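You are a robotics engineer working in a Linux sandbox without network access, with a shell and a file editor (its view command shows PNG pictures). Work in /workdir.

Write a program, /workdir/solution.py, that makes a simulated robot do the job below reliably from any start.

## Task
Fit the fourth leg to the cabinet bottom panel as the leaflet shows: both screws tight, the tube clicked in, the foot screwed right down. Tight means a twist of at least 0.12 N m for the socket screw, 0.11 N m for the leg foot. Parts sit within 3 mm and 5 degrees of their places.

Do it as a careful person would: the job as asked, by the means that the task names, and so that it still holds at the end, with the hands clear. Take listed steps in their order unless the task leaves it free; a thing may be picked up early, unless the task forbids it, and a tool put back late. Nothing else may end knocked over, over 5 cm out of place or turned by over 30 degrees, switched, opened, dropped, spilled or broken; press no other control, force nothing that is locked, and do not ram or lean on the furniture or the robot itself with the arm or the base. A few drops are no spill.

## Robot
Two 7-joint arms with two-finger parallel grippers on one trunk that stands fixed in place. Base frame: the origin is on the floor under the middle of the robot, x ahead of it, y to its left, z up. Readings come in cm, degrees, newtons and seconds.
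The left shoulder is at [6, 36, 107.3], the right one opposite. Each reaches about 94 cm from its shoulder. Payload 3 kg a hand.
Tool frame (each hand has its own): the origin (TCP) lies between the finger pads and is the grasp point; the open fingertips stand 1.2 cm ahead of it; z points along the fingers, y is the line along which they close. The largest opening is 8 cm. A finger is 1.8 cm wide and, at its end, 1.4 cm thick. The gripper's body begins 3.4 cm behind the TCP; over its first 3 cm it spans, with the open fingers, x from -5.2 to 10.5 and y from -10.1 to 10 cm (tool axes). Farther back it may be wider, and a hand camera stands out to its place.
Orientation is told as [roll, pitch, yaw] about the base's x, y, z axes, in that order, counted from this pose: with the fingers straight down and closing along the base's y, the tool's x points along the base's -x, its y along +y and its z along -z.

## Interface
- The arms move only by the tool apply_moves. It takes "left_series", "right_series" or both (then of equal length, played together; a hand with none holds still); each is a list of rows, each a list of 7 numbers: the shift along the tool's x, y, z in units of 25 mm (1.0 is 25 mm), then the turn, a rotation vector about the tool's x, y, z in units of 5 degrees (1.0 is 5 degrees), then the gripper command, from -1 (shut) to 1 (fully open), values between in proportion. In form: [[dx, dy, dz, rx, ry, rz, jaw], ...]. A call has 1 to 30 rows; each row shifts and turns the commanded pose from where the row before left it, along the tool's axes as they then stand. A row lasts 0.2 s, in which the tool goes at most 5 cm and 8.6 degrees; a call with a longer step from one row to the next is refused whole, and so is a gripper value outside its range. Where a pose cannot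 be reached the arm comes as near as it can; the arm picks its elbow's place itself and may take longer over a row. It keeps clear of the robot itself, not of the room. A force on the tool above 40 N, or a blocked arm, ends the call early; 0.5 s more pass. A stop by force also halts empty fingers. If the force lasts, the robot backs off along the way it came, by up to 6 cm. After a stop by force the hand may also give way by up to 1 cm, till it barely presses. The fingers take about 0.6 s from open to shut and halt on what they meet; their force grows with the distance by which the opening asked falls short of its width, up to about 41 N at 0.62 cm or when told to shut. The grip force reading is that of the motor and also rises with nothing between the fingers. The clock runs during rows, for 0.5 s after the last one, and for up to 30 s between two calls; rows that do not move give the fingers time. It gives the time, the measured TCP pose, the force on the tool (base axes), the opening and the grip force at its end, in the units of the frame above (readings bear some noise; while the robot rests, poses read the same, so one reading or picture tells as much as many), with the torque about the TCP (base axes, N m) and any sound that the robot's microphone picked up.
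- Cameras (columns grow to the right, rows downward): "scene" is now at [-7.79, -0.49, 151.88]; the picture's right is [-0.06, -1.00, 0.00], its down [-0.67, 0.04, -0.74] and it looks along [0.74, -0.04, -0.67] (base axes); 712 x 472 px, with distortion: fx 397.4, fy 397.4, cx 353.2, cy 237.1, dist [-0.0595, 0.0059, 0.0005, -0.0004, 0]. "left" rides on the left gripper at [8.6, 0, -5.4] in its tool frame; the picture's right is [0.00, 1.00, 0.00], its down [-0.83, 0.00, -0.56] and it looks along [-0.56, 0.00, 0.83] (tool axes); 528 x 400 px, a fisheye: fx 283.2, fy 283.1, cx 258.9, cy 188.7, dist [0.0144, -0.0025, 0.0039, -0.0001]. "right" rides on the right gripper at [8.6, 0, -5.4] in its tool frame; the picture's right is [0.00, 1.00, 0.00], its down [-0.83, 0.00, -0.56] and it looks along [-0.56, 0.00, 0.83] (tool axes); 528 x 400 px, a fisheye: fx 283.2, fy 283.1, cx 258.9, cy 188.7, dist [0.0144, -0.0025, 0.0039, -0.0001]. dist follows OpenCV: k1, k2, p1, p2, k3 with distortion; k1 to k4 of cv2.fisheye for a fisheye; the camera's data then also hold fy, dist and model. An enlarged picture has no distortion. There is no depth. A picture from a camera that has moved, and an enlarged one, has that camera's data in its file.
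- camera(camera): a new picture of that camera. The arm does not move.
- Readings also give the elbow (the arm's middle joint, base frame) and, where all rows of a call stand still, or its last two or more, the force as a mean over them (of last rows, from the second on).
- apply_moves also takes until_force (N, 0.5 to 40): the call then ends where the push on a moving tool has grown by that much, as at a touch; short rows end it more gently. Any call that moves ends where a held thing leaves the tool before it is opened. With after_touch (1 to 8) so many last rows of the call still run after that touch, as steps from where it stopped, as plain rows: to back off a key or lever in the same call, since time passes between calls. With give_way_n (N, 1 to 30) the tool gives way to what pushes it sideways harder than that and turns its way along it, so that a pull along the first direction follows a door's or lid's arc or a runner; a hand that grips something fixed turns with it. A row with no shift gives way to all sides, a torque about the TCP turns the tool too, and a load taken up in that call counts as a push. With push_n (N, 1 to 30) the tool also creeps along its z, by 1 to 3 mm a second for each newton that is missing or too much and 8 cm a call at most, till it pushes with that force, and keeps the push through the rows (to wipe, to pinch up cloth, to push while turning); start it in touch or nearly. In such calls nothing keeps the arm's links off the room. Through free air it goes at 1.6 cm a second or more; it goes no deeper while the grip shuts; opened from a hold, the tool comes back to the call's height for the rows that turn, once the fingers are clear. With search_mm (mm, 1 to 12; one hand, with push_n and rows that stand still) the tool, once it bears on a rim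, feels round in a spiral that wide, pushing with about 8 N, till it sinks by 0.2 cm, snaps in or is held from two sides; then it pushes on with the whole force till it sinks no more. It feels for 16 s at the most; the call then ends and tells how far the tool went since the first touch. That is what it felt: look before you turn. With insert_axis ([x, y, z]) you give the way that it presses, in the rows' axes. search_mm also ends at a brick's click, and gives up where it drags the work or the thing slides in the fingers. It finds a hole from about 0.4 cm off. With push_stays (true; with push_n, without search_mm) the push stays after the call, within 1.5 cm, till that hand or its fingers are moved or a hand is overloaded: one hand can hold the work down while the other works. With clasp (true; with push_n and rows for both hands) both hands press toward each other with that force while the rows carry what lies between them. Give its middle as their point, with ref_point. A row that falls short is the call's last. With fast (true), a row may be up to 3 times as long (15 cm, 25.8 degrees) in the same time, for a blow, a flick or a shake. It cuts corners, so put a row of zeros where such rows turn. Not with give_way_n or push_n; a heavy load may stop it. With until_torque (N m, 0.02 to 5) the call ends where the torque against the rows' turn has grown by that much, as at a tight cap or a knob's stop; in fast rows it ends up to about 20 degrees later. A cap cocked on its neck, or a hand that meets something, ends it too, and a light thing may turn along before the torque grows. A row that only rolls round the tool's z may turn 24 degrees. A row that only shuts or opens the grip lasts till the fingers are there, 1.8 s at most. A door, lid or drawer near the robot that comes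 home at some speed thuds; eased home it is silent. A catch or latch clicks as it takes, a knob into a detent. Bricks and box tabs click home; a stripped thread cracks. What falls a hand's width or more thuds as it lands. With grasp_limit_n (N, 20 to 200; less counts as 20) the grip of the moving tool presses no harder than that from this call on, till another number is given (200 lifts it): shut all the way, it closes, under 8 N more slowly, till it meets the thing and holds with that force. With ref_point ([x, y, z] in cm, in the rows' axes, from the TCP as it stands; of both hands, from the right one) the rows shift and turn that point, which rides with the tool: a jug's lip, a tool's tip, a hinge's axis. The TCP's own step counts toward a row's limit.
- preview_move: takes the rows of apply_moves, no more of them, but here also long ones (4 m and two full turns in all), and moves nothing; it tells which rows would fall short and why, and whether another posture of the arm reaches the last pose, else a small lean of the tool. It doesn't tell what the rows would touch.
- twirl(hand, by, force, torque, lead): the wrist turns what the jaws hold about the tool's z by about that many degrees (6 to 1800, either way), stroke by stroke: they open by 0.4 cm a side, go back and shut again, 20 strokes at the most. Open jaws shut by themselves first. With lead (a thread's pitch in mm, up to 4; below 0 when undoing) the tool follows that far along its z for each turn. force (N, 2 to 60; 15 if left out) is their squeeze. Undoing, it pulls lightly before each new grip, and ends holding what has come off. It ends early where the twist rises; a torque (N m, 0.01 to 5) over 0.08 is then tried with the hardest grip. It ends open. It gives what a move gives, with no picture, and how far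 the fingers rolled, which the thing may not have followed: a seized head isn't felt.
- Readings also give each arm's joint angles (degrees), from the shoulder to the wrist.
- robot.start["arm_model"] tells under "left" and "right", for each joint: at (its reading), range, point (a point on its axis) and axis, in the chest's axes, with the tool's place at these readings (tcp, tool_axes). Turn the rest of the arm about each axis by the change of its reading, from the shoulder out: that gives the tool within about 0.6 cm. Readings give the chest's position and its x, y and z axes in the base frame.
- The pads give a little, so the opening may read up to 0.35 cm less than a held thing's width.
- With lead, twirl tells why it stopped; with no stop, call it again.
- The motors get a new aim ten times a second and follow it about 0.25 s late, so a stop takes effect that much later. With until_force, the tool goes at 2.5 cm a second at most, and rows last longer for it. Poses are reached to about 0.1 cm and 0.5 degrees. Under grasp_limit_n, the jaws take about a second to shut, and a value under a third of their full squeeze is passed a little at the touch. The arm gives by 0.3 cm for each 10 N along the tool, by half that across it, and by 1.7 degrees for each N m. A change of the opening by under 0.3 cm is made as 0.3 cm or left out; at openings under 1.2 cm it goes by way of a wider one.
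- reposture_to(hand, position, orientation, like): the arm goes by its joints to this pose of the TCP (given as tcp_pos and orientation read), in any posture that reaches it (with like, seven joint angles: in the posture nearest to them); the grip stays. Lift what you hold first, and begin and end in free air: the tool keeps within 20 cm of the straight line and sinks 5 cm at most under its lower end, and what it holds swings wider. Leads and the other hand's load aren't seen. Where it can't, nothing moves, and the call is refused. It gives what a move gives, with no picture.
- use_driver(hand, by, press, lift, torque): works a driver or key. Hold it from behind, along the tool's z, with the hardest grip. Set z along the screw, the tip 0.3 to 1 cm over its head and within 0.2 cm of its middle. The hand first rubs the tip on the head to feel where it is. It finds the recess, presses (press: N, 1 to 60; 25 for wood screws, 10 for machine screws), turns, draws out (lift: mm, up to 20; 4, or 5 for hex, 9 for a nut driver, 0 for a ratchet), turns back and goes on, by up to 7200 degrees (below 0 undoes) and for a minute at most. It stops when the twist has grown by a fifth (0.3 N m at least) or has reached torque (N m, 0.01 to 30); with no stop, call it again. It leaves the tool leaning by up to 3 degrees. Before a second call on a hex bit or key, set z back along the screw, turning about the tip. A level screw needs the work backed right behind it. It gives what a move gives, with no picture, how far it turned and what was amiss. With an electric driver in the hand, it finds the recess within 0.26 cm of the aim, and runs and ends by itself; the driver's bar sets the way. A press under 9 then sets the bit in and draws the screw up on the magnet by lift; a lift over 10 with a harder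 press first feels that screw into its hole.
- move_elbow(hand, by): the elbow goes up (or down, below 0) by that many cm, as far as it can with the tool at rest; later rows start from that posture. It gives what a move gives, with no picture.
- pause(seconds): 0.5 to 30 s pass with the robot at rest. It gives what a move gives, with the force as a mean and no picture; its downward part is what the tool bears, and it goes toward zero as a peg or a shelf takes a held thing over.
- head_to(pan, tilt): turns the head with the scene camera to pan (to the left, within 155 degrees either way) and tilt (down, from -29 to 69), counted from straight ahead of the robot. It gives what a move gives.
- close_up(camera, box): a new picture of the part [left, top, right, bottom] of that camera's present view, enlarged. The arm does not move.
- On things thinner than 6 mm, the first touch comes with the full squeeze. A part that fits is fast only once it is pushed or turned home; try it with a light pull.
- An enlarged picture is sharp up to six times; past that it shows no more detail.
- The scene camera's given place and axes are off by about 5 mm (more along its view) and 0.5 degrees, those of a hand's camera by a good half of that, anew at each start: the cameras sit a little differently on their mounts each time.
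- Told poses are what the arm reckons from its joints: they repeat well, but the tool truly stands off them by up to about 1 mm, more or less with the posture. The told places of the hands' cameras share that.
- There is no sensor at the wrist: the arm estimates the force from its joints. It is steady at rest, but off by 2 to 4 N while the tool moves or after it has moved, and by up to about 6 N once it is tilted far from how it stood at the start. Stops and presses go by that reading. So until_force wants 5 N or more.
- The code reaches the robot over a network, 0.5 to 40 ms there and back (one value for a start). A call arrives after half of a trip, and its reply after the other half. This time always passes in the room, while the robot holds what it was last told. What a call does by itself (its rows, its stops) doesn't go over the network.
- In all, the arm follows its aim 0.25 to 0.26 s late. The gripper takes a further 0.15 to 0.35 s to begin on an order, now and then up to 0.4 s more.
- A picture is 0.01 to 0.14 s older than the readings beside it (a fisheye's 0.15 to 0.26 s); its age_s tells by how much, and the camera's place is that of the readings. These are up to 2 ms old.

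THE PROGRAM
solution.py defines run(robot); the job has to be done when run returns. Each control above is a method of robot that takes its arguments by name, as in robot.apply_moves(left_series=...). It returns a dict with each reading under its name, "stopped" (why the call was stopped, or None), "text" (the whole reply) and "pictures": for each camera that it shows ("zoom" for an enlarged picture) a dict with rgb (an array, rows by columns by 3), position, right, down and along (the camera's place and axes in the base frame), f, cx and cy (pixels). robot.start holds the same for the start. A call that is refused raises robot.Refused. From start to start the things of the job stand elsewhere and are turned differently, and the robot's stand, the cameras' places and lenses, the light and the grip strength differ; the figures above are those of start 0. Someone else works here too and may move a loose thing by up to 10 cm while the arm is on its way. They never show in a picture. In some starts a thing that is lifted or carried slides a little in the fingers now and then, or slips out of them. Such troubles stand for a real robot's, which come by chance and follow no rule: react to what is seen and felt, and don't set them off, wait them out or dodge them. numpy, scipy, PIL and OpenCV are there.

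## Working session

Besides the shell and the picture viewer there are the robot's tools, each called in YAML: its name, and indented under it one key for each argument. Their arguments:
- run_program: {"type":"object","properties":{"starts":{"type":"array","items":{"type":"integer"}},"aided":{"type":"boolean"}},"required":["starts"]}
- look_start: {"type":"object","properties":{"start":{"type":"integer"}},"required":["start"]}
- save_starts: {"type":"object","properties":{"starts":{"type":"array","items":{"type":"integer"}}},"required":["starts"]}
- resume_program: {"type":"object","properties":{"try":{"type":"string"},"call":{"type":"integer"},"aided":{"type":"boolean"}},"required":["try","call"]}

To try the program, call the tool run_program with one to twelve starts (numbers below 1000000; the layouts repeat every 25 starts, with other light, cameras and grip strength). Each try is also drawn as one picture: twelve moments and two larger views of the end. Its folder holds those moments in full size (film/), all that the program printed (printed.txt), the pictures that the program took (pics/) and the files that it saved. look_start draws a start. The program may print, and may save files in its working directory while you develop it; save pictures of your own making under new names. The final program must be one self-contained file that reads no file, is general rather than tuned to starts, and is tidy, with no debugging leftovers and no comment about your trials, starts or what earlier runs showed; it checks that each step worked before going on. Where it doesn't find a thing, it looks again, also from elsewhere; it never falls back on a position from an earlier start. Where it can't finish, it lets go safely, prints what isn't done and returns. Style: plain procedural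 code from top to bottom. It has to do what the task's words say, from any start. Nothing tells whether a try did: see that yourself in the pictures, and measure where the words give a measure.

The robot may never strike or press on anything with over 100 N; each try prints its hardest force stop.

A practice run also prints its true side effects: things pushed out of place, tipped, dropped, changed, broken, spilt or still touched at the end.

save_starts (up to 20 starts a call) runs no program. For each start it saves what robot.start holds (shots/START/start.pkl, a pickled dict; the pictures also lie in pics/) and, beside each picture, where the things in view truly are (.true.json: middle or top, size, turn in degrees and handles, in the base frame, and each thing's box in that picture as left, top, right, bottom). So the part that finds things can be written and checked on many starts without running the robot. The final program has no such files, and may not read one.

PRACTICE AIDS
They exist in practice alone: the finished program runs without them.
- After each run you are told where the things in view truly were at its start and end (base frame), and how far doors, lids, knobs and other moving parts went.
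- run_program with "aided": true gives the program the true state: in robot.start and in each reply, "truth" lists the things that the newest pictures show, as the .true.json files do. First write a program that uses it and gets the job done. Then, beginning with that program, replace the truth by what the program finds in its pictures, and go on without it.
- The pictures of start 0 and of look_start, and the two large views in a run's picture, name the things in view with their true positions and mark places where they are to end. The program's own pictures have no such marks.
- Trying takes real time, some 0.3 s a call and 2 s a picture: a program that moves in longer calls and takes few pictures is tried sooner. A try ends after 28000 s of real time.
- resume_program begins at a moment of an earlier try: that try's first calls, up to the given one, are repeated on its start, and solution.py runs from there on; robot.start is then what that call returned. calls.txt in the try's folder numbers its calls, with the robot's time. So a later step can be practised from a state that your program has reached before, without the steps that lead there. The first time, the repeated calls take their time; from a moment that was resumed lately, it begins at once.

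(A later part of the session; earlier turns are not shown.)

View /workdir/runs/081_start1042/film.png

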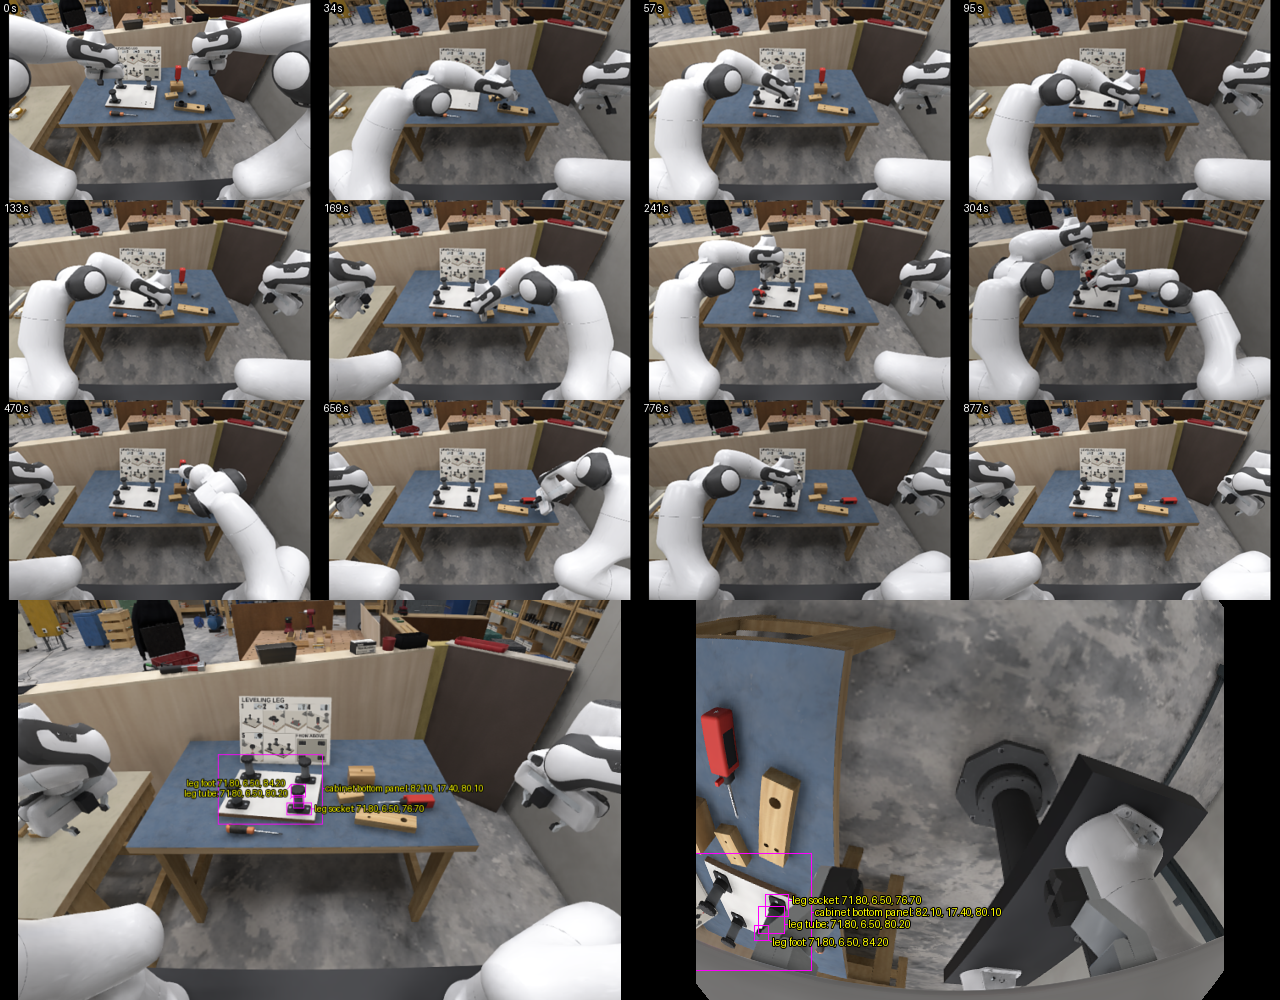

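View /workdir/runs/081_start1039/film.png

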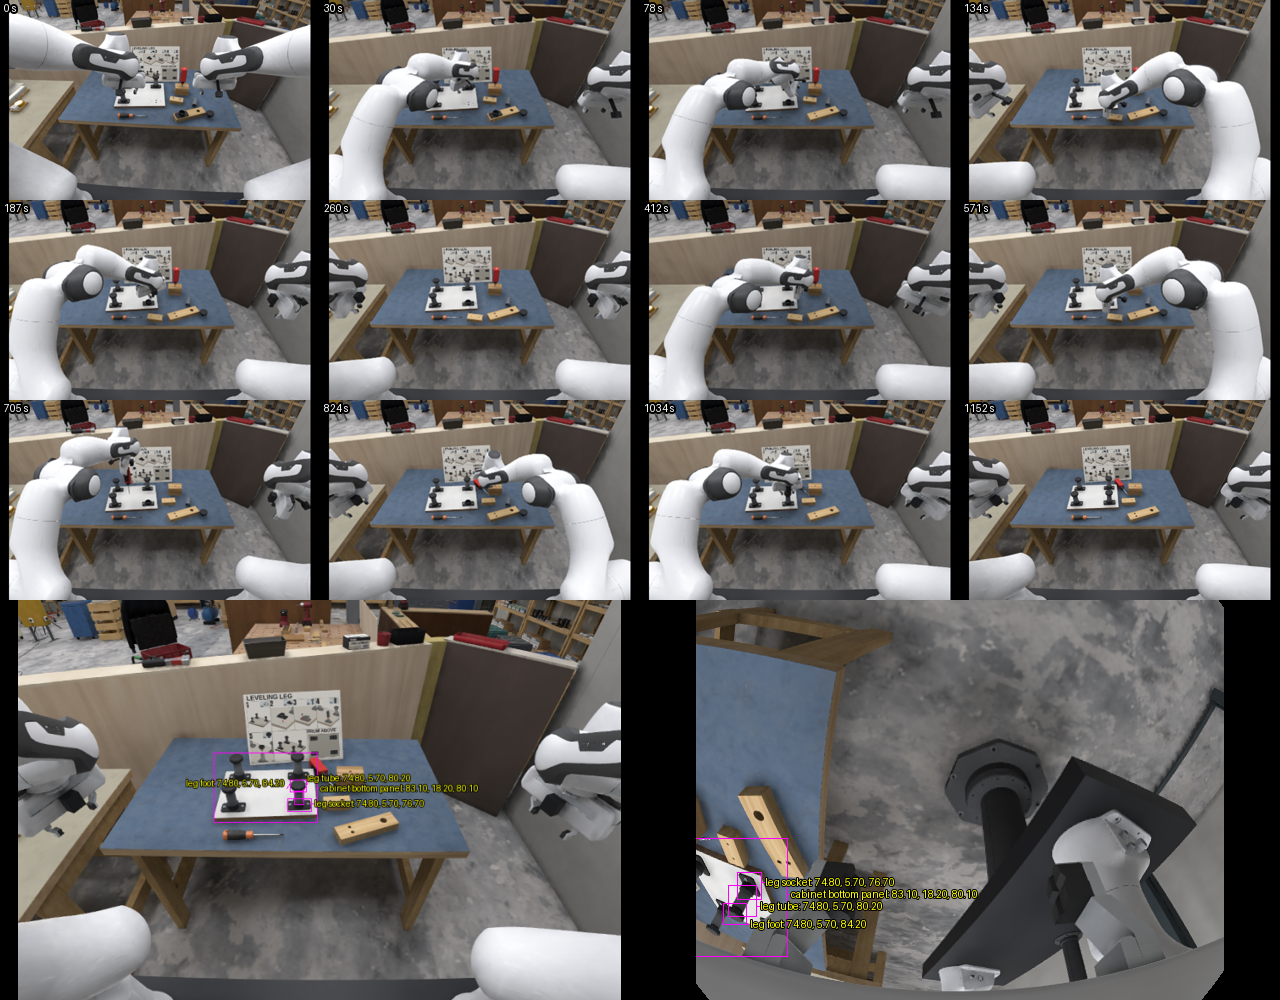

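View /workdir/runs/081_start1044/film.png

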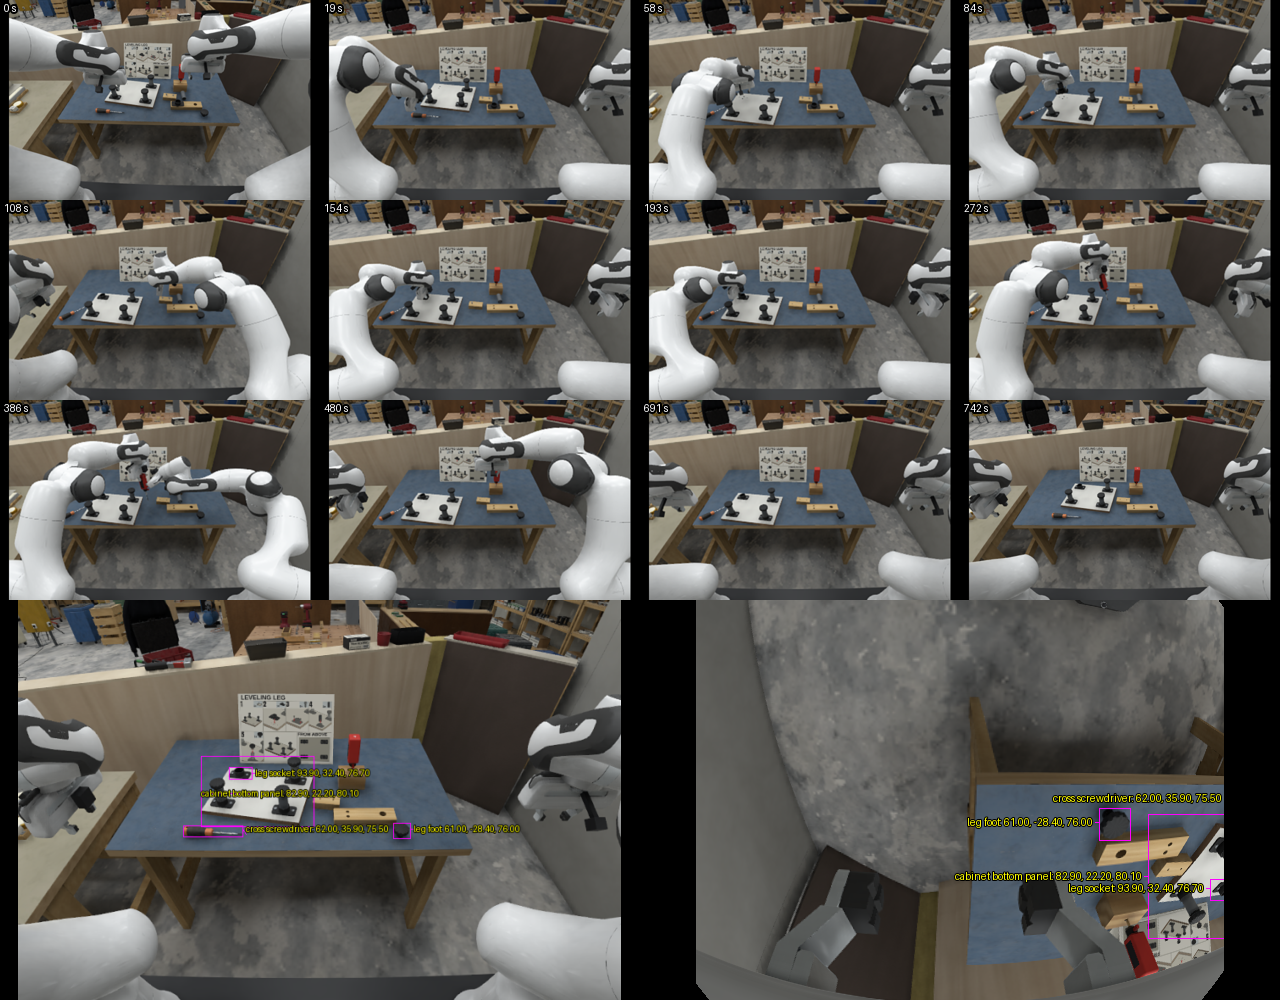

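```bash
cd /workdir && cat src/f_job.py
```

```text
# ---------------------------------------------------------------- the job

SCREWS = list(zip(('first screw', 'second screw'), SCREW_HOLES))
PITCH, FOOT_TURN = 0.3, 1437                  # the foot's thread, and the turn from its start to its end
FOOT_TWIST = 0.14                             # in N m, with a margin over what is asked
HEIGHT_DOUBT = 130                            # how well the foot's height tells its turn
FOOT = dict(turn=0.0, doubt=0.0)              # the turn that the foot has been given, and by how much that may be wrong
DRIVER_GRASP = pointing((-1, 0, 14.6), 0, 62)  # how the right hand holds the driver
PASSING = pointing((0, 0, 0), 35, 50)         # how the right hand is turned when it gives or takes the driver
DRAWN = {}                                    # the right tool's pose, and its grasp, with the driver just out of its block


def find_things():
    survey()
    for name in loose(THINGS):
        ensure_known(name)
    align_head_camera()


def bring_panel():
    """If the seat is out of the left arm's reach, draw the panel nearer. The screwdriver may have to make room."""
    ensure_known('panel')
    if seat_strain(PLACES['panel']) < -1.2:
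        return

    def penalty(goal):
        if seat_strain(goal) > -2.7 or not on_table(outline(SHAPES['panel'], goal), -4).all():
            return np.inf
        crowding = max(12 - outline(SHAPES['panel'], goal)[:, 1].min(), 0) * (distance(goal, PLACES['panel']) > 4)
        return crowding + sum((6 if name == 'screwdriver' else np.inf) for name, pose in PLACES.items()
                              if name != 'panel' and in_the_way(goal, name, pose))

    options = [(norm(way), shift(*way) @ PLACES['panel']) for way in grid((-24, 3), (-12, 13), 1.0)]
    _, goal = next(best_first(options, penalty), (0, None))
    if goal is None:
        raise Trouble('there is no room to bring the panel within reach')
    if not holder('screwdriver'):
        ensure_known('screwdriver')
    here = PLACES.get('screwdriver', HOMES.get('screwdriver'))
    if holder('screwdriver') or in_the_way(goal, 'screwdriver', here):
        def extra_cost(spot):
            needed = -16 < middle(SHAPES['screwdriver'], spot)[1] < goal[1, 3]
            if spot[0, 3] > 74 or in_the_way(goal, 'screwdriver', spot):
                return np.inf
            return distance(spot, here) / 20 + 10 * needed

        carry('screwdriver', lambda: free_spots('screwdriver', (0, -45, 45, -90, 90), extra_cost))
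    drag_panel(goal)
    sight_seat()


def join_panel(name, part_count):
    """From now on the thing is a part of the panel."""
    DONE.append(name)
    PLACES.pop(name, None)
    SHAPES['panel'] = SHAPES['panel'][:2 + 4 * len(FITTED)] + leg(*SEAT[:3, 3])[:part_count]


def seat_socket():
    def goals():
        return [(0, seat()), (0, seat() @ turn(Z, 180))]

    ensure_known('panel')
    if not holds('left', 'socket'):
        fetch('socket', from_above('socket', (0, 12, -12, 24, -24)), goals())
    sight_seat()
    measure_load()
    _, pose = go_over('left', goals(), PEG + 1.5)
    settle('left', shift(z=PEG + 0.25) @ pose)
    move('left', shift(z=-0.8) @ pose, step=0.2, until_force=14)
    if tool('left')[2, 3] > pose[2, 3] + PEG / 2:
        feel_for_hole('left', 14, 4)
    if tool('left')[2, 3] > pose[2, 3] + 0.3:
        move('left', shift(z=3) @ tool('left'))
        raise Trouble('the pegs of the socket did not go in')
    release('left')
    join_panel('socket', 2)


def has_screw_head():
    return abs(width('left') - GRIPS['screw'][1]) < 0.22


def take_screw(stand):
    """Take a screw out of its block. Gives False if there is none left in it."""
    options = [(cost + 12 * grasp[0, 1] ** 2, hand, grasp) for cost, hand, grasp in from_above('screw')]
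    for _ in range(2):
        if not holder('screw block'):
            ensure_known('screw block')
            PLACES['screw'] = PLACES['screw block'] @ shift(*stand)
            try:
                if take('screw', options, find=sight_screw):
                    return True
            except BlockEmpty:
                return False
            finally:
                PLACES.pop('screw', None)
        carry('screw block', spots_for_screw_block)
    raise Trouble('the left hand cannot take a screw')


def drop_screw():
    """Let the held screw go aslant, low over the open table, so that it comes to lie on its side."""
    def extra_cost(goal):
        near = room(around(goal[:3, 3], [3, 3, 0]), ['screw'])
        return max(stretch('left', pointing(goal[:3, 3])) - REACH, 0) + 2 * (3 - near) + max(EDGES['near'] + 10 - goal[0, 3], 0)

    hand = holder('screw')
    set_down(hand, free_spots('screw', range(-180, 180, 45), extra_cost, pointing(2.6 * Z, 0, -55) @ HELD[hand][1]))


def stand_fallen_screw(stand):
    """Pinch a fallen screw aslant and stand it in its block again. If it lies badly, it is first laid in the open."""
    aslant = pinches(['left'], [(0, 0.58, 0)], [0], (-43, -38))
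    by_the_shank = [(cost, hand, DOWN @ grasp) for cost, hand, grasp in grasps(SIDE, (0, 0, -0.3), (15, 0, -15))]
    ensure_known('screw block')
    for _ in range(4):
        if not holder('screw'):
            find_fallen_screw()
            if PLACES['screw'][2, 2] < -0.5:
                if not take('screw', by_the_shank, find=None, rise=2):
                    raise Trouble('no hand can take the screw that stands on its head')
            elif take('screw', aslant, find=sight_fallen_screw):
                break
        if holder('screw') and HELD[holder('screw')][1][2, 2] > 0.9:
            drop_screw()
        else:
            lay_out('screw', aslant, shift(z=0.5) @ STANCES['screw'][0])
    else:
        raise Trouble('the left hand cannot take the fallen screw')
    measure_load()
    lower_into(any_turn(sight_stand(stand)), 1.1, 5, 0.4)
    release('left')


def feel_screw(goal):
    """Feel whether a screw stands at the goal. One that has sunk in past the start of its thread is drawn up onto it."""
    pose = pointing(apply(goal, GRIP_HEIGHT['screw'] * Z), present_posture('left')[3])
    for depth in (0, 0.62):
        set_opening('left', 2.2)
        move('left', shift(z=-depth) @ pose, step=0.3, until_force=8)
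        set_opening('left', 0, grasp_limit_n=20)
        if found := has_screw_head():
            break
    if found and depth:
        move('left', shift(z=0.3) @ pose, step=0.08, until_force=5)
    set_opening('left', 2.2)
    move('left', shift(z=6) @ pose, step=2)
    return found


def screw_stands(hole):
    """Look if a screw stands upright in the hole. One that leans there has not met the thread, and is drawn out."""
    pose = screw_in_hole(sight_seat(), hole)
    if pose is None or angle_between(pose[:3, 2], Z) < 13:
        return pose is not None
    PLACES['screw'] = pose
    if not take('screw', from_above('screw', (0, 10, -10, 20, -20)), find=None, rise=0):
        del PLACES['screw']
        raise Trouble('the left hand cannot take the screw that leans in its hole')
    move('left', shift(*4 * pose[:3, 2]) @ tool('left'), step=0.8)
    return False


def put_screw(hole, stand):
    """Bring a screw to the hole. Gives True if it is then felt there."""
    if not holds_from_above('screw'):
        if holder('screw') or not take_screw(stand):
            stand_fallen_screw(stand)
            if not take_screw(stand):
                raise Trouble('the screw did not stay in its block')
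    if not has_screw_head():
        empty_hands()
        raise Trouble('the screw was not held by its head')
    sight_seat()
    measure_load()
    goal = standing_screw(hole)
    try:
        lower_into(any_turn(goal), PLATE - SCREW_SET + 0.3, 5, 0.28)
        lose('left')
    except Slip:
        # A screw that slips out right over its hole may be in it all the same.
        if distance(tool('left'), goal) > 4:
            raise
    return feel_screw(goal)


def set_screws():
    """Stand both screws in their holes with the fingers."""
    for (screw, hole), stand in zip(SCREWS, SCREW_STANDS):
        if screw not in DONE:
            ensure_known('panel')
            there = LET_GO['screw'] and not holder('screw') and screw_stands(hole)
            if not (there or put_screw(hole, stand) and screw_stands(hole)):
                raise Trouble(f'the {screw} does not stand in its hole')
            LET_GO['screw'].pop()
            DONE.append(screw)
            SHAPES['panel'].append(rod('any', 1.1, PANEL_TOP, PANEL_TOP + SCREW_SET + SCREW_LENGTH, *apply(SEAT, hole)[:2]))


def put_back(name):
    if name in HOMES:
        if not holder(name):
            ensure_known(name)
        carry(name, lambda: spots_near(name, HOMES[name]))
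        del HOMES[name]


def put_panel_back():
    """The panel may swing about the leg by which it is slid, so it is looked at afterwards."""
    if 'panel' in HOMES:
        ensure_known('panel')
        home = min((HOMES['panel'], HOMES['panel'] @ turn(Z, 180)), key=lambda home: turn_between(home, PLACES['panel']))
        drag_panel(home)
        survey()
        ensure_known('panel')
        if distance(PLACES['panel'], home) > 3 or abs(wrap(turn_between(PLACES['panel'], home), 180)) > 12:
            raise Trouble('the panel is not back in its place')
        del HOMES['panel']


def draw_driver():
    ensure_known('tool block')
    sight_tool_block()
    options = [(abs(yaw) / 5, 'right', turn(Z, yaw) @ DRIVER_GRASP) for yaw in range(-10, 21, 5)]
    if not take('driver', options, find=check_driver, rise=0):
        raise Trouble('the right hand cannot take the driver')
    HELD['right'] = 'driver', inv(DRIVER_GRASP)
    DRAWN.update(tool=shift(z=9) @ tool('right'), grasp=DRIVER_GRASP)
    move('right', DRAWN['tool'], step=1.5)


def take_driver():
    """Get the driver into the right hand, from the side. Gives True if it has come straight out of its block."""
    if holds('right', 'driver') and angle_between(HELD['right'][1][:3, 2], DRIVER_GRASP[2, :3]) < 8:
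        return False
    flat = False
    if not holder('driver'):
        ensure_known('driver')
        if upright('driver'):
            draw_driver()
            return True
        inspect('driver')
        handle = outline(SHAPES['driver'][-1:], PLACES['driver'])
        flat = np.ptp(ground_heights(handle, 'driver')) == 0 and room(apply(PLACES['driver'], thing_skin('driver')), ['driver']) > -0.3
    take_anyhow('driver', [(0, 'right', DRIVER_GRASP)], STANCES['driver'][1], flat)
    return False


def fetch_driver():
    """The left hand takes the driver from behind, out of the right one."""
    drawn = take_driver()
    giving, taking = hand_over('right', [(PASSING, PASSING @ HELD['right'][1] @ pointing((0, 0, 19.8), 180))])
    measure_load()
    if drawn:
        grasp = inv(taking @ HELD['left'][1]) @ giving
        DRAWN['grasp'] = shift(z=DRIVER_GRASP[2, 3] - grasp[2, 3]) @ grasp


def drive_screws():
    if not all(screw in DONE for screw, _ in SCREWS):
        return_driver()
        set_screws()
        put_back('screw block')
    if not holds_from_above('driver'):
        fetch_driver()
    for screw, hole in SCREWS:
        if f'{screw} tight' not in DONE:
            ensure_known('panel')
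            seen = screw_in_hole(sight_seat(), hole)
            if seen is None or angle_between(seen[:3, 2], Z) > 22:
                DONE.remove(screw)
                LET_GO['screw'].append(apply(seat(), hole))
                raise Trouble(f'the {screw} no longer stands in its hole')
            measure_load()
            head = standing_screw(hole) @ shift(z=SCREW_LENGTH)
            _, pose = go_over('left', any_turn(shift(z=0.75) @ head), 2)
            settle('left', pose)
            reply = command('use_driver', hand='left', by=3600, press=15, lift=4)
            tip = (tool('left') @ HELD['left'][1])[2, 3]
            move('left', shift(z=4) @ tool('left'), step=1)
            if 'twist' not in (reply['stopped'] or '') or tip > head[2, 3] - 0.7:
                raise Trouble(f'the {screw} was not driven home: {reply["stopped"]}')
            DONE.append(f'{screw} tight')


def return_driver():
    """Hand the driver back as it was handed over, and lower it into its hole."""
    if 'driver' not in HOMES:
        return
    if holds_from_above('driver'):
        measure_load()
        hand_over('left', [(PASSING @ inv(HELD['left'][1] @ DRAWN['grasp']), PASSING)])
    elif not holder('driver'):
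        ensure_known('driver')
        if upright('driver'):
            del HOMES['driver']
            return
    take_driver()
    drawn = DRAWN['tool']
    go('right', drawn)
    settle('right', drawn)
    if touch_down('right', 5.5)[2, 3] > drawn[2, 3] - 4.8:
        feel_for_hole('right', 9, 10)
    move('right', shift(z=drawn[2, 3] - 9.3 - tool('right')[2, 3]) @ tool('right'), step=0.5, until_force=12)
    if tool('right')[2, 3] > drawn[2, 3] - 6.5:
        move('right', drawn, step=1)
        raise Trouble('the driver does not go into its block')
    release('right')
    PLACES['driver'] = HOMES.pop('driver')
    park('right')


def stand_tube_down():
    """The left hand has the tube by the wrong end. It stands it where the right hand can take it from the side."""
    def extra_cost(goal):
        near = room(around(goal[:3, 3] + [-3, -4, 0], [6, 6, 2]))
        return norm(goal[:2, 3] - (64, -4)) / 10 + 3 * (3 - near) if abs(goal[1, 3]) < 24 else np.inf

    set_down('left', free_spots('tube', range(0, 360, 45), extra_cost, STANCES['tube'][1] @ turn(Y, 180)))


def fetch_tube():
    """Get the tube into the left hand, by its countersunk end."""
    # The left hand will come to the free end, so the camera may be on that side only where it leans well away.
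    options = [option for option in side_grasps(['right'], -2.3, (110, 100, 120, 90, 80, 70))
               if option[2][2, 0] < 0 or option[2][2, 2] > 0.1]
    if holds('left', 'tube') and HELD['left'][1][2, 2] > 0.9:
        stand_tube_down()
    elif not holder('tube'):
        ensure_known('tube', doubted=len(TROUBLES) == 2)
        if repeats() > 1:
            clear_away('tube')
        face_tube()
    if not holder('tube') and upright('tube'):
        return fetch('tube', from_above('tube'))
    standing = not holder('tube') and PLACES['tube'][2, 2] < -0.5
    take_anyhow('tube', options, STANCES['tube'][1] @ DOWN if standing else STANCES['tube'][0])
    pass_to_left()


def press_home():
    """Press straight down with 30 N, which is what the tube's catch needs."""
    rows = rows_along('left', [shift(z=-0.1 * row) @ tool('left') for row in range(1, 21)])
    follow('left', rows, until_force=max(30 - READINGS['left_force'][2], 10))


def grip_tube_straight():
    """Let the tube settle in the socket, and grip it anew with the tool upright on its axis."""
    tube = seat() @ shift(z=PLATE + TUBE_LENGTH / 2)
    pose = pointing(apply(tube, GRIP_HEIGHT['tube'] * Z), present_posture('left')[3])
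    lose('left')
    set_opening('left', GRIPS['tube'][0])
    grip('left', 'tube', pose, 0)
    HELD['left'] = 'tube', inv(pose) @ tube


def click_tube():
    """Press the tube into the socket. If its catch does not take even with a new grip, it was held by the wrong end."""
    if holder('tube') or not tube_clicked():
        ensure_known('panel')
        if not holds_from_above('tube'):
            fetch_tube()
        sight_seat()
        measure_load()
        lower_into(any_turn(seat() @ shift(z=PLATE + TUBE_LENGTH / 2 + 0.4)), BOSS - PLATE + 0.6, 10, 1.05, 3, feel=True)
        press_home()
        if not tube_clicked():
            grip_tube_straight()
            press_home()
        if not tube_clicked():
            move('left', shift(z=5) @ tool('left'), step=0.5)
            HELD['left'] = 'tube', HELD['left'][1] @ turn(Y, 0 if CATCH else 180)
            raise Trouble('the tube did not click in')
        release('left')
    join_panel('tube', 3)


def fetch_foot():
    """Get the foot into the left hand. One that lies on its face is turned over by the right hand."""
    if not holder('foot'):
        ensure_known('foot', doubted=len(TROUBLES) == 2)
        inspect('foot')
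    if (HELD[holder('foot')][1] if holder('foot') else DOWN @ PLACES['foot'])[2, 2] < 0.4:
        return fetch('foot', from_above('foot'))
    take_anyhow('foot', stud_grasps(['right'], (-58,)), STANCES['foot'][-1])
    pass_to_left()


def set_foot():
    """Stand the foot on the start of its thread."""
    ensure_known('panel')
    if not holds_from_above('foot'):
        fetch_foot()
    sight_seat()
    measure_load()
    goal = seat() @ shift(z=LEG_HEIGHT - FOOT_HEIGHT + FOOT_TURN * PITCH / 360)
    # The foot is let go with its stud just in the tube: held fast, it would wrench at the tube as the thread takes.
    lower_into(any_turn(goal), 1.4, 7, 0.52, tries=1, end=0.3)
    del HELD['left']
    set_opening('left', 6.2)
    join_panel('foot', 4)


def come_to_foot():
    """Bring the open fingers about the foot, with the tool on the leg's axis. Gives the tool's pose."""
    height = LEG_HEIGHT - FOOT_HEIGHT + GRIP_HEIGHT['foot'] + max(FOOT_TURN - FOOT['turn'], 0) * PITCH / 360
    if norm(tool('left')[:2, 3] - seat()[:2, 3]) > 1:
        OPENING['left'] = GRIPS['foot'][0]
        sight_seat()
        go_to_any('left', view_poses(apply(seat(), height * Z), (0, 0, 6), leans=(0,)))
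    unwind = np.clip(-90 - READINGS['left_joint angles'][6], 0, 90)
    pose = pointing(apply(seat(), height * Z), present_posture('left')[3] + unwind)
    settle('left', pose)
    return pose


def feel_foot():
    """Touch the foot with the shut fingers. Gives the turn that its height shows."""
    come_to_foot()
    above = pointing(apply(seat(), (LEG_HEIGHT + FINGERTIP + 2.3) * Z), present_posture('left')[3])
    set_opening('left', GRIPS['foot'][0])
    move('left', above)
    set_opening('left', 0, grasp_limit_n=20)
    height = touch_down('left', 4)[2, 3] - FINGERTIP - seat()[2, 3]
    move('left', above, step=1)
    set_opening('left', GRIPS['foot'][0])
    return FOOT_TURN - (height - LEG_HEIGHT) * 360 / PITCH


def click_tube_again():
    """Grip the tube from the side, under the foot, and press it back into its catch."""
    sight_seat()
    PLACES['tube'] = seat() @ shift(z=PLATE + TUBE_LENGTH / 2)
    if take('tube', side_grasps(['left'], 0, (62, 55)), find=None, rise=0):
        press_home()
        release('left')
    if not tube_clicked():
        raise Trouble('the tube does not click in again')


def count_turn(angle):
    """A tube that has come out of its catch turns along with the foot, which spoils the count."""
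    FOOT['turn'] += angle
    if not tube_clicked():
        FOOT['doubt'] = HEIGHT_DOUBT
        raise Trouble('the tube has come out of its catch')


def twist_foot(pose, angle):
    """Turn the foot slowly by a small angle and let go. Gives the twist that the wrist lost in letting go."""
    move('left', pose @ turn(Z, -angle))
    set_opening('left', 0, grasp_limit_n=20)
    if not width_fits('left', 'foot'):
        raise Trouble('the left hand did not get hold of the foot')
    gripped = tool('left')
    poses = [pose @ turn(Z, -rest) for rest in np.linspace(angle, 0, 11)[1:]]
    held = follow('left', rows_along('left', poses + [pose] * 2), until_torque=0.35)['left_moment'][2]
    turned = turn_vector(inv(gripped) @ tool('left'))[2]
    twist = held - set_opening('left', 5.9)['left_moment'][2]
    count_turn(turned)
    return twist


def tighten_foot():
    """Turn the foot on in small steps. Gives True once it resists with the twist asked for, or will not turn at all."""
    pose = come_to_foot()
    twists, turns = [0.0], [FOOT['turn']]
    for _ in range(40):
        ahead = FOOT_TURN - FOOT['turn']
        lost = FOOT['doubt'] or ahead < -8
        twists.append(twist_foot(pose, 14 if lost else np.clip(ahead / 2, 2.5, 14)))
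        turns.append(FOOT['turn'])
        # The readings scatter, so away from the thread's known end they have to be the higher to count.
        needed = FOOT_TWIST + 0.012 * (15 if lost else np.clip(FOOT_TURN - 3 - FOOT['turn'], 0, 15))
        if np.mean(twists[-2:]) > needed or len(turns) > 4 and turns[-1] - turns[-5] < 5:
            return True
    return False


def screw_foot():
    """Twirl the foot most of the way and tighten it gently, as a knock at the end would twist the tube out."""
    ensure_known('panel')
    if not tube_clicked():
        click_tube_again()
    if TROUBLES:
        shown = feel_foot()
        if FOOT['doubt'] or abs(shown - FOOT['turn']) > HEIGHT_DOUBT:
            FOOT.update(turn=shown, doubt=HEIGHT_DOUBT)
    come_to_foot()
    for _ in range(4):
        if (rest := FOOT_TURN - 55 - FOOT['doubt'] - FOOT['turn']) > 10:
            count_turn(command('twirl', hand='left', by=min(rest, 800), force=20, lead=10 * PITCH)['fingers rolled'])
    set_opening('left', 5.9)
    if not tighten_foot() or feel_foot() < FOOT_TURN - 2 * HEIGHT_DOUBT:
        raise Trouble('the foot is not screwed right down')


def empty_hands():
    """Put down what the hands hold, wherever there is room."""
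    if holder('screw'):
        drop_screw()
    for hand, (name, in_hand) in list(HELD.items()):
        here = tool(hand) @ in_hand
        stances = {'tube': STANCES['tube'] + [STANCES['tube'][1] @ DOWN],
                   'driver': [STANCES['driver'][1] if hand == 'right' else shift(z=1) @ turn(Y, 60)]}.get(name, STANCES[name])
        set_down(hand, [goal for stance in stances
                        for goal in free_spots(name, range(-180, 180, 45), lambda goal: distance(goal, here) / 20, stance)])


def recover():
    """After trouble: see what the hands still hold, get them clear, and check where everything is."""
    for hand in SIDE:
        if hand in HELD and not width_fits(hand, HELD[hand][0]):
            lose(hand)
        if tool(hand)[2, 3] < TABLE + 20:
            move(hand, shift(z=5) @ tool(hand), step=1)
    if not HELD or repeats() > 1:
        survey()
    if repeats() == 2 and not holder('driver'):
        empty_hands()


def attempt(step):
    """Do a step; after trouble, try it again from what is then seen. Gives True if it is done."""
    TROUBLES.clear()
    for number in range(20):
        try:
            if number:
                recover()
            step()
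            return True
        except Slip as slip:
            print('Trouble:', slip)
            TROUBLES.clear()
        except (Trouble, ValueError) as trouble:
            print('Trouble:', trouble)
            TROUBLES.append(str(trouble))
        except KeyError as name:
            print('Trouble: lost track of', name)
            TROUBLES.append(str(name))
        if repeats() == 4:
            break
    return False


# Each step: what it is called, what does it, and whether the later work depends on it.
STEPS = [
    ('find the things', find_things, True),
    ('bring the panel within reach', bring_panel, True),
    ('measure the seat', calibrate_hand_camera, True),
    ('seat the socket', seat_socket, True),
    ('stand the screws in their holes', set_screws, True),
    ('put the screw block back', lambda: put_back('screw block'), False),
    ('drive the screws', drive_screws, True),
    ('put the driver back', return_driver, False),
    ('click the tube in', click_tube, True),
    ('stand the foot on its thread', set_foot, True),
    ('screw the foot down', screw_foot, True),
    ('put the parts block back', lambda: put_back('parts block'), False),
    ('put the panel back', put_panel_back, False),
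    ('put the screwdriver back', lambda: put_back('screwdriver'), False),
]


def start(robot):
    READINGS.update(robot.start, robot=robot)
    for hand in SIDE:
        LENSES[hand] = robot.start['pictures'][hand]
        MOUNTS[hand] = inv(tool(hand)) @ camera_pose(LENSES[hand])
    command('head_to', pan=0, tilt=42)
    LENSES['scene'] = command('camera', camera='scene')['pictures']['scene']


def run(robot):
    start(robot)
    undone, stuck = [], False
    for name, step, needed in STEPS:
        if (stuck and needed) or not attempt(step):
            undone.append(name)
            stuck = stuck or needed
            if step is not drive_screws:
                attempt(empty_hands)
    for hand in SIDE:
        attempt(lambda: park(hand))
    print('Not done: ' + '; '.join(undone) if undone else 'The leg is fitted.')
```

```bash
cd /workdir && grep -n "use_driver" runs/081_start1042/calls.txt | cut -c1-300; sed -n 1,3p runs/081_start1042/calls.txt | cut -c1-300; awk '$1+0>=150 && $1+0<=345' runs/081_start1042/calls.txt | cut -c1-150 | grep -v "close_up\|camera" | head -150; ls runs/081_start1042/pics | tr '\n' ' ' | cut -c1-3000
```

```text
212:212 242.6 s use_driver
284:284 368.2 s use_driver
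301:301 411.0 s use_driver
1 1.1 s head_to
2 1.1 s camera
3 1.2 s preview_move
150 163.9 s apply_moves
151 165.1 s apply_moves
152 165.8 s apply_moves
153 167.6 s apply_moves
154 169.2 s apply_moves
155 170.3 s apply_moves
156 170.4 s preview_move
157 172.5 s apply_moves
158 174.6 s apply_moves
159 175.5 s apply_moves
160 176.8 s apply_moves
161 176.9 s preview_move
162 180.6 s apply_moves
163 181.7 s pause
165 181.9 s preview_move
166 184.2 s apply_moves
167 185.3 s pause
169 185.5 s preview_move
170 186.2 s apply_moves
171 187.1 s apply_moves
172 189.1 s apply_moves
173 191.1 s apply_moves
174 193.0 s apply_moves
175 193.2 s preview_move
176 195.9 s apply_moves
177 196.6 s apply_moves
178 196.7 s preview_move
179 200.1 s apply_moves
180 201.0 s apply_moves
181 203.3 s apply_moves
182 205.1 s apply_moves
183 206.2 s apply_moves
184 207.7 s apply_moves
185 207.8 s preview_move
186 212.2 s apply_moves
187 216.6 s reposture_to
188 216.8 s preview_move
189 217.9 s apply_moves
190 222.4 s apply_moves
191 223.2 s apply_moves
192 224.1 s apply_moves
193 225.2 s pause
195 225.4 s preview_move
196 227.1 s apply_moves
197 228.2 s pause
199 228.4 s preview_move
200 230.0 s apply_moves
201 234.7 s apply_moves
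202 235.6 s apply_moves
203 236.8 s apply_moves
204 237.8 s pause
206 237.9 s preview_move
207 239.3 s apply_moves
208 240.5 s reposture_to
209 240.6 s preview_move
210 241.8 s apply_moves
211 242.6 s apply_moves
212 242.6 s use_driver
213 244.2 s apply_moves
214 244.2 s preview_move
215 247.6 s apply_moves
217 248.0 s preview_move
218 251.0 s apply_moves
219 252.0 s pause
221 254.9 s preview_move
222 261.4 s apply_moves
223 262.4 s pause
225 263.0 s preview_move
226 263.7 s apply_moves
227 264.8 s apply_moves
228 266.7 s apply_moves
229 268.8 s apply_moves
230 270.0 s apply_moves
231 270.1 s preview_move
232 274.8 s apply_moves
233 275.9 s apply_moves
234 277.0 s apply_moves
235 278.4 s apply_moves
236 278.4 s preview_move
237 282.0 s apply_moves
238 282.0 s preview_move
239 285.4 s apply_moves
240 286.4 s pause
242 286.8 s preview_move
243 287.5 s apply_moves
244 288.3 s apply_moves
245 289.0 s apply_moves
246 290.7 s apply_moves
247 292.8 s apply_moves
248 294.0 s apply_moves
249 294.1 s preview_move
250 297.4 s apply_moves
251 298.2 s apply_moves
252 298.2 s preview_move
253 304.1 s apply_moves
254 304.9 s apply_moves
255 305.6 s apply_moves
256 307.9 s apply_moves
257 309.8 s apply_moves
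258 310.9 s apply_moves
259 312.2 s apply_moves
260 312.3 s preview_move
261 316.6 s apply_moves
262 321.7 s reposture_to
263 321.9 s preview_move
264 322.8 s apply_moves
265 326.6 s apply_moves
266 328.7 s apply_moves
267 330.4 s apply_moves
268 331.4 s pause
270 331.6 s preview_move
271 334.1 s apply_moves
272 335.1 s pause
274 335.4 s preview_move
275 337.0 s apply_moves
276 340.6 s apply_moves
277 342.6 s apply_moves
278 343.5 s apply_moves
279 344.5 s pause
281 344.7 s preview_move
282 346.0 s apply_moves
283 346.7 s apply_moves
284 368.2 s use_driver
285 369.7 s apply_moves
286 369.8 s preview_move
287 370.7 s apply_moves
288 371.8 s pause
290 372.1 s preview_move
291 373.6 s apply_moves
292 377.2 s apply_moves
293 379.1 s apply_moves
294 380.0 s apply_moves
295 381.0 s pause
297 381.2 s preview_move
298 383.7 s apply_moves
299 384.7 s apply_moves
300 386.2 s apply_moves
301 411.0 s use_driver
302 412.5 s apply_moves
303 412.7 s preview_move
304 414.6 s apply_moves
305 418.1 s apply_moves
306 420.0 s apply_moves
307 420.9 s apply_moves
308 421.9 s pause
310 422.2 s preview_move
311 423.9 s apply_moves
312 425.4 s apply_moves
313 426.1 s apply_moves
314 426.9 s apply_moves
000_left.json 000_left.png 000_right.json 000_right.png 000_scene.json 000_scene.png 002_scene.json 002_scene.png 008_zoom.json 008_zoom.png 013_zoom.json 013_zoom.png 017_zoom.json 017_zoom.png 022_zoom.json 022_zoom.png 027_zoom.json 027_zoom.png 031_zoom.json 031_zoom.png 036_zoom.json 036_zoom.png 048_zoom.json 048_zoom.png 052_zoom.json 052_zoom.png 068_zoom.json 068_zoom.png 089_zoom.json 089_zoom.png 093_zoom.json 093_zoom.png 106_zoom.json 106_zoom.png 111_zoom.json 111_zoom.png 127_zoom.json 127_zoom.png 131_zoom.json 131_zoom.png 146_zoom.json 146_zoom.png 150_zoom.json 150_zoom.png 165_zoom.json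 165_zoom.png 172_zoom.json 172_zoom.png 190_zoom.json 190_zoom.png 194_zoom.json 194_zoom.png 223_zoom.json 223_zoom.png 228_zoom.json 228_zoom.png 235_zoom.json 235_zoom.png 247_zoom.json 247_zoom.png 251_zoom.json 251_zoom.png 256_zoom.json 256_zoom.png 275_zoom.json 275_zoom.png 305_zoom.json 305_zoom.png 309_zoom.json 309_zoom.png 317_zoom.json 317_zoom.png 327_zoom.json 327_zoom.png 334_zoom.json 334_zoom.png 348_zoom.json 348_zoom.png 387_zoom.json 387_zoom.png 400_zoom.json 400_zoom.png 418_zoom.json 418_zoom.png 420_zoom.json 420_zoom.png 424_zoom.json 424_zoom.png 448_zoom.json 448_zoom.png 452_zoom.json 452_zoom.png 467_zoom.json 467_zoom.png 471_zoom.json 471_zoom.png 489_zoom.json 489_zoom.png 501_zoom.json 501_zoom.png 506_zoom.json 506_zoom.png 512_zoom.json 512_zoom.png 522_zoom.json 522_zoom.png 526_zoom.json 526_zoom.png 
```

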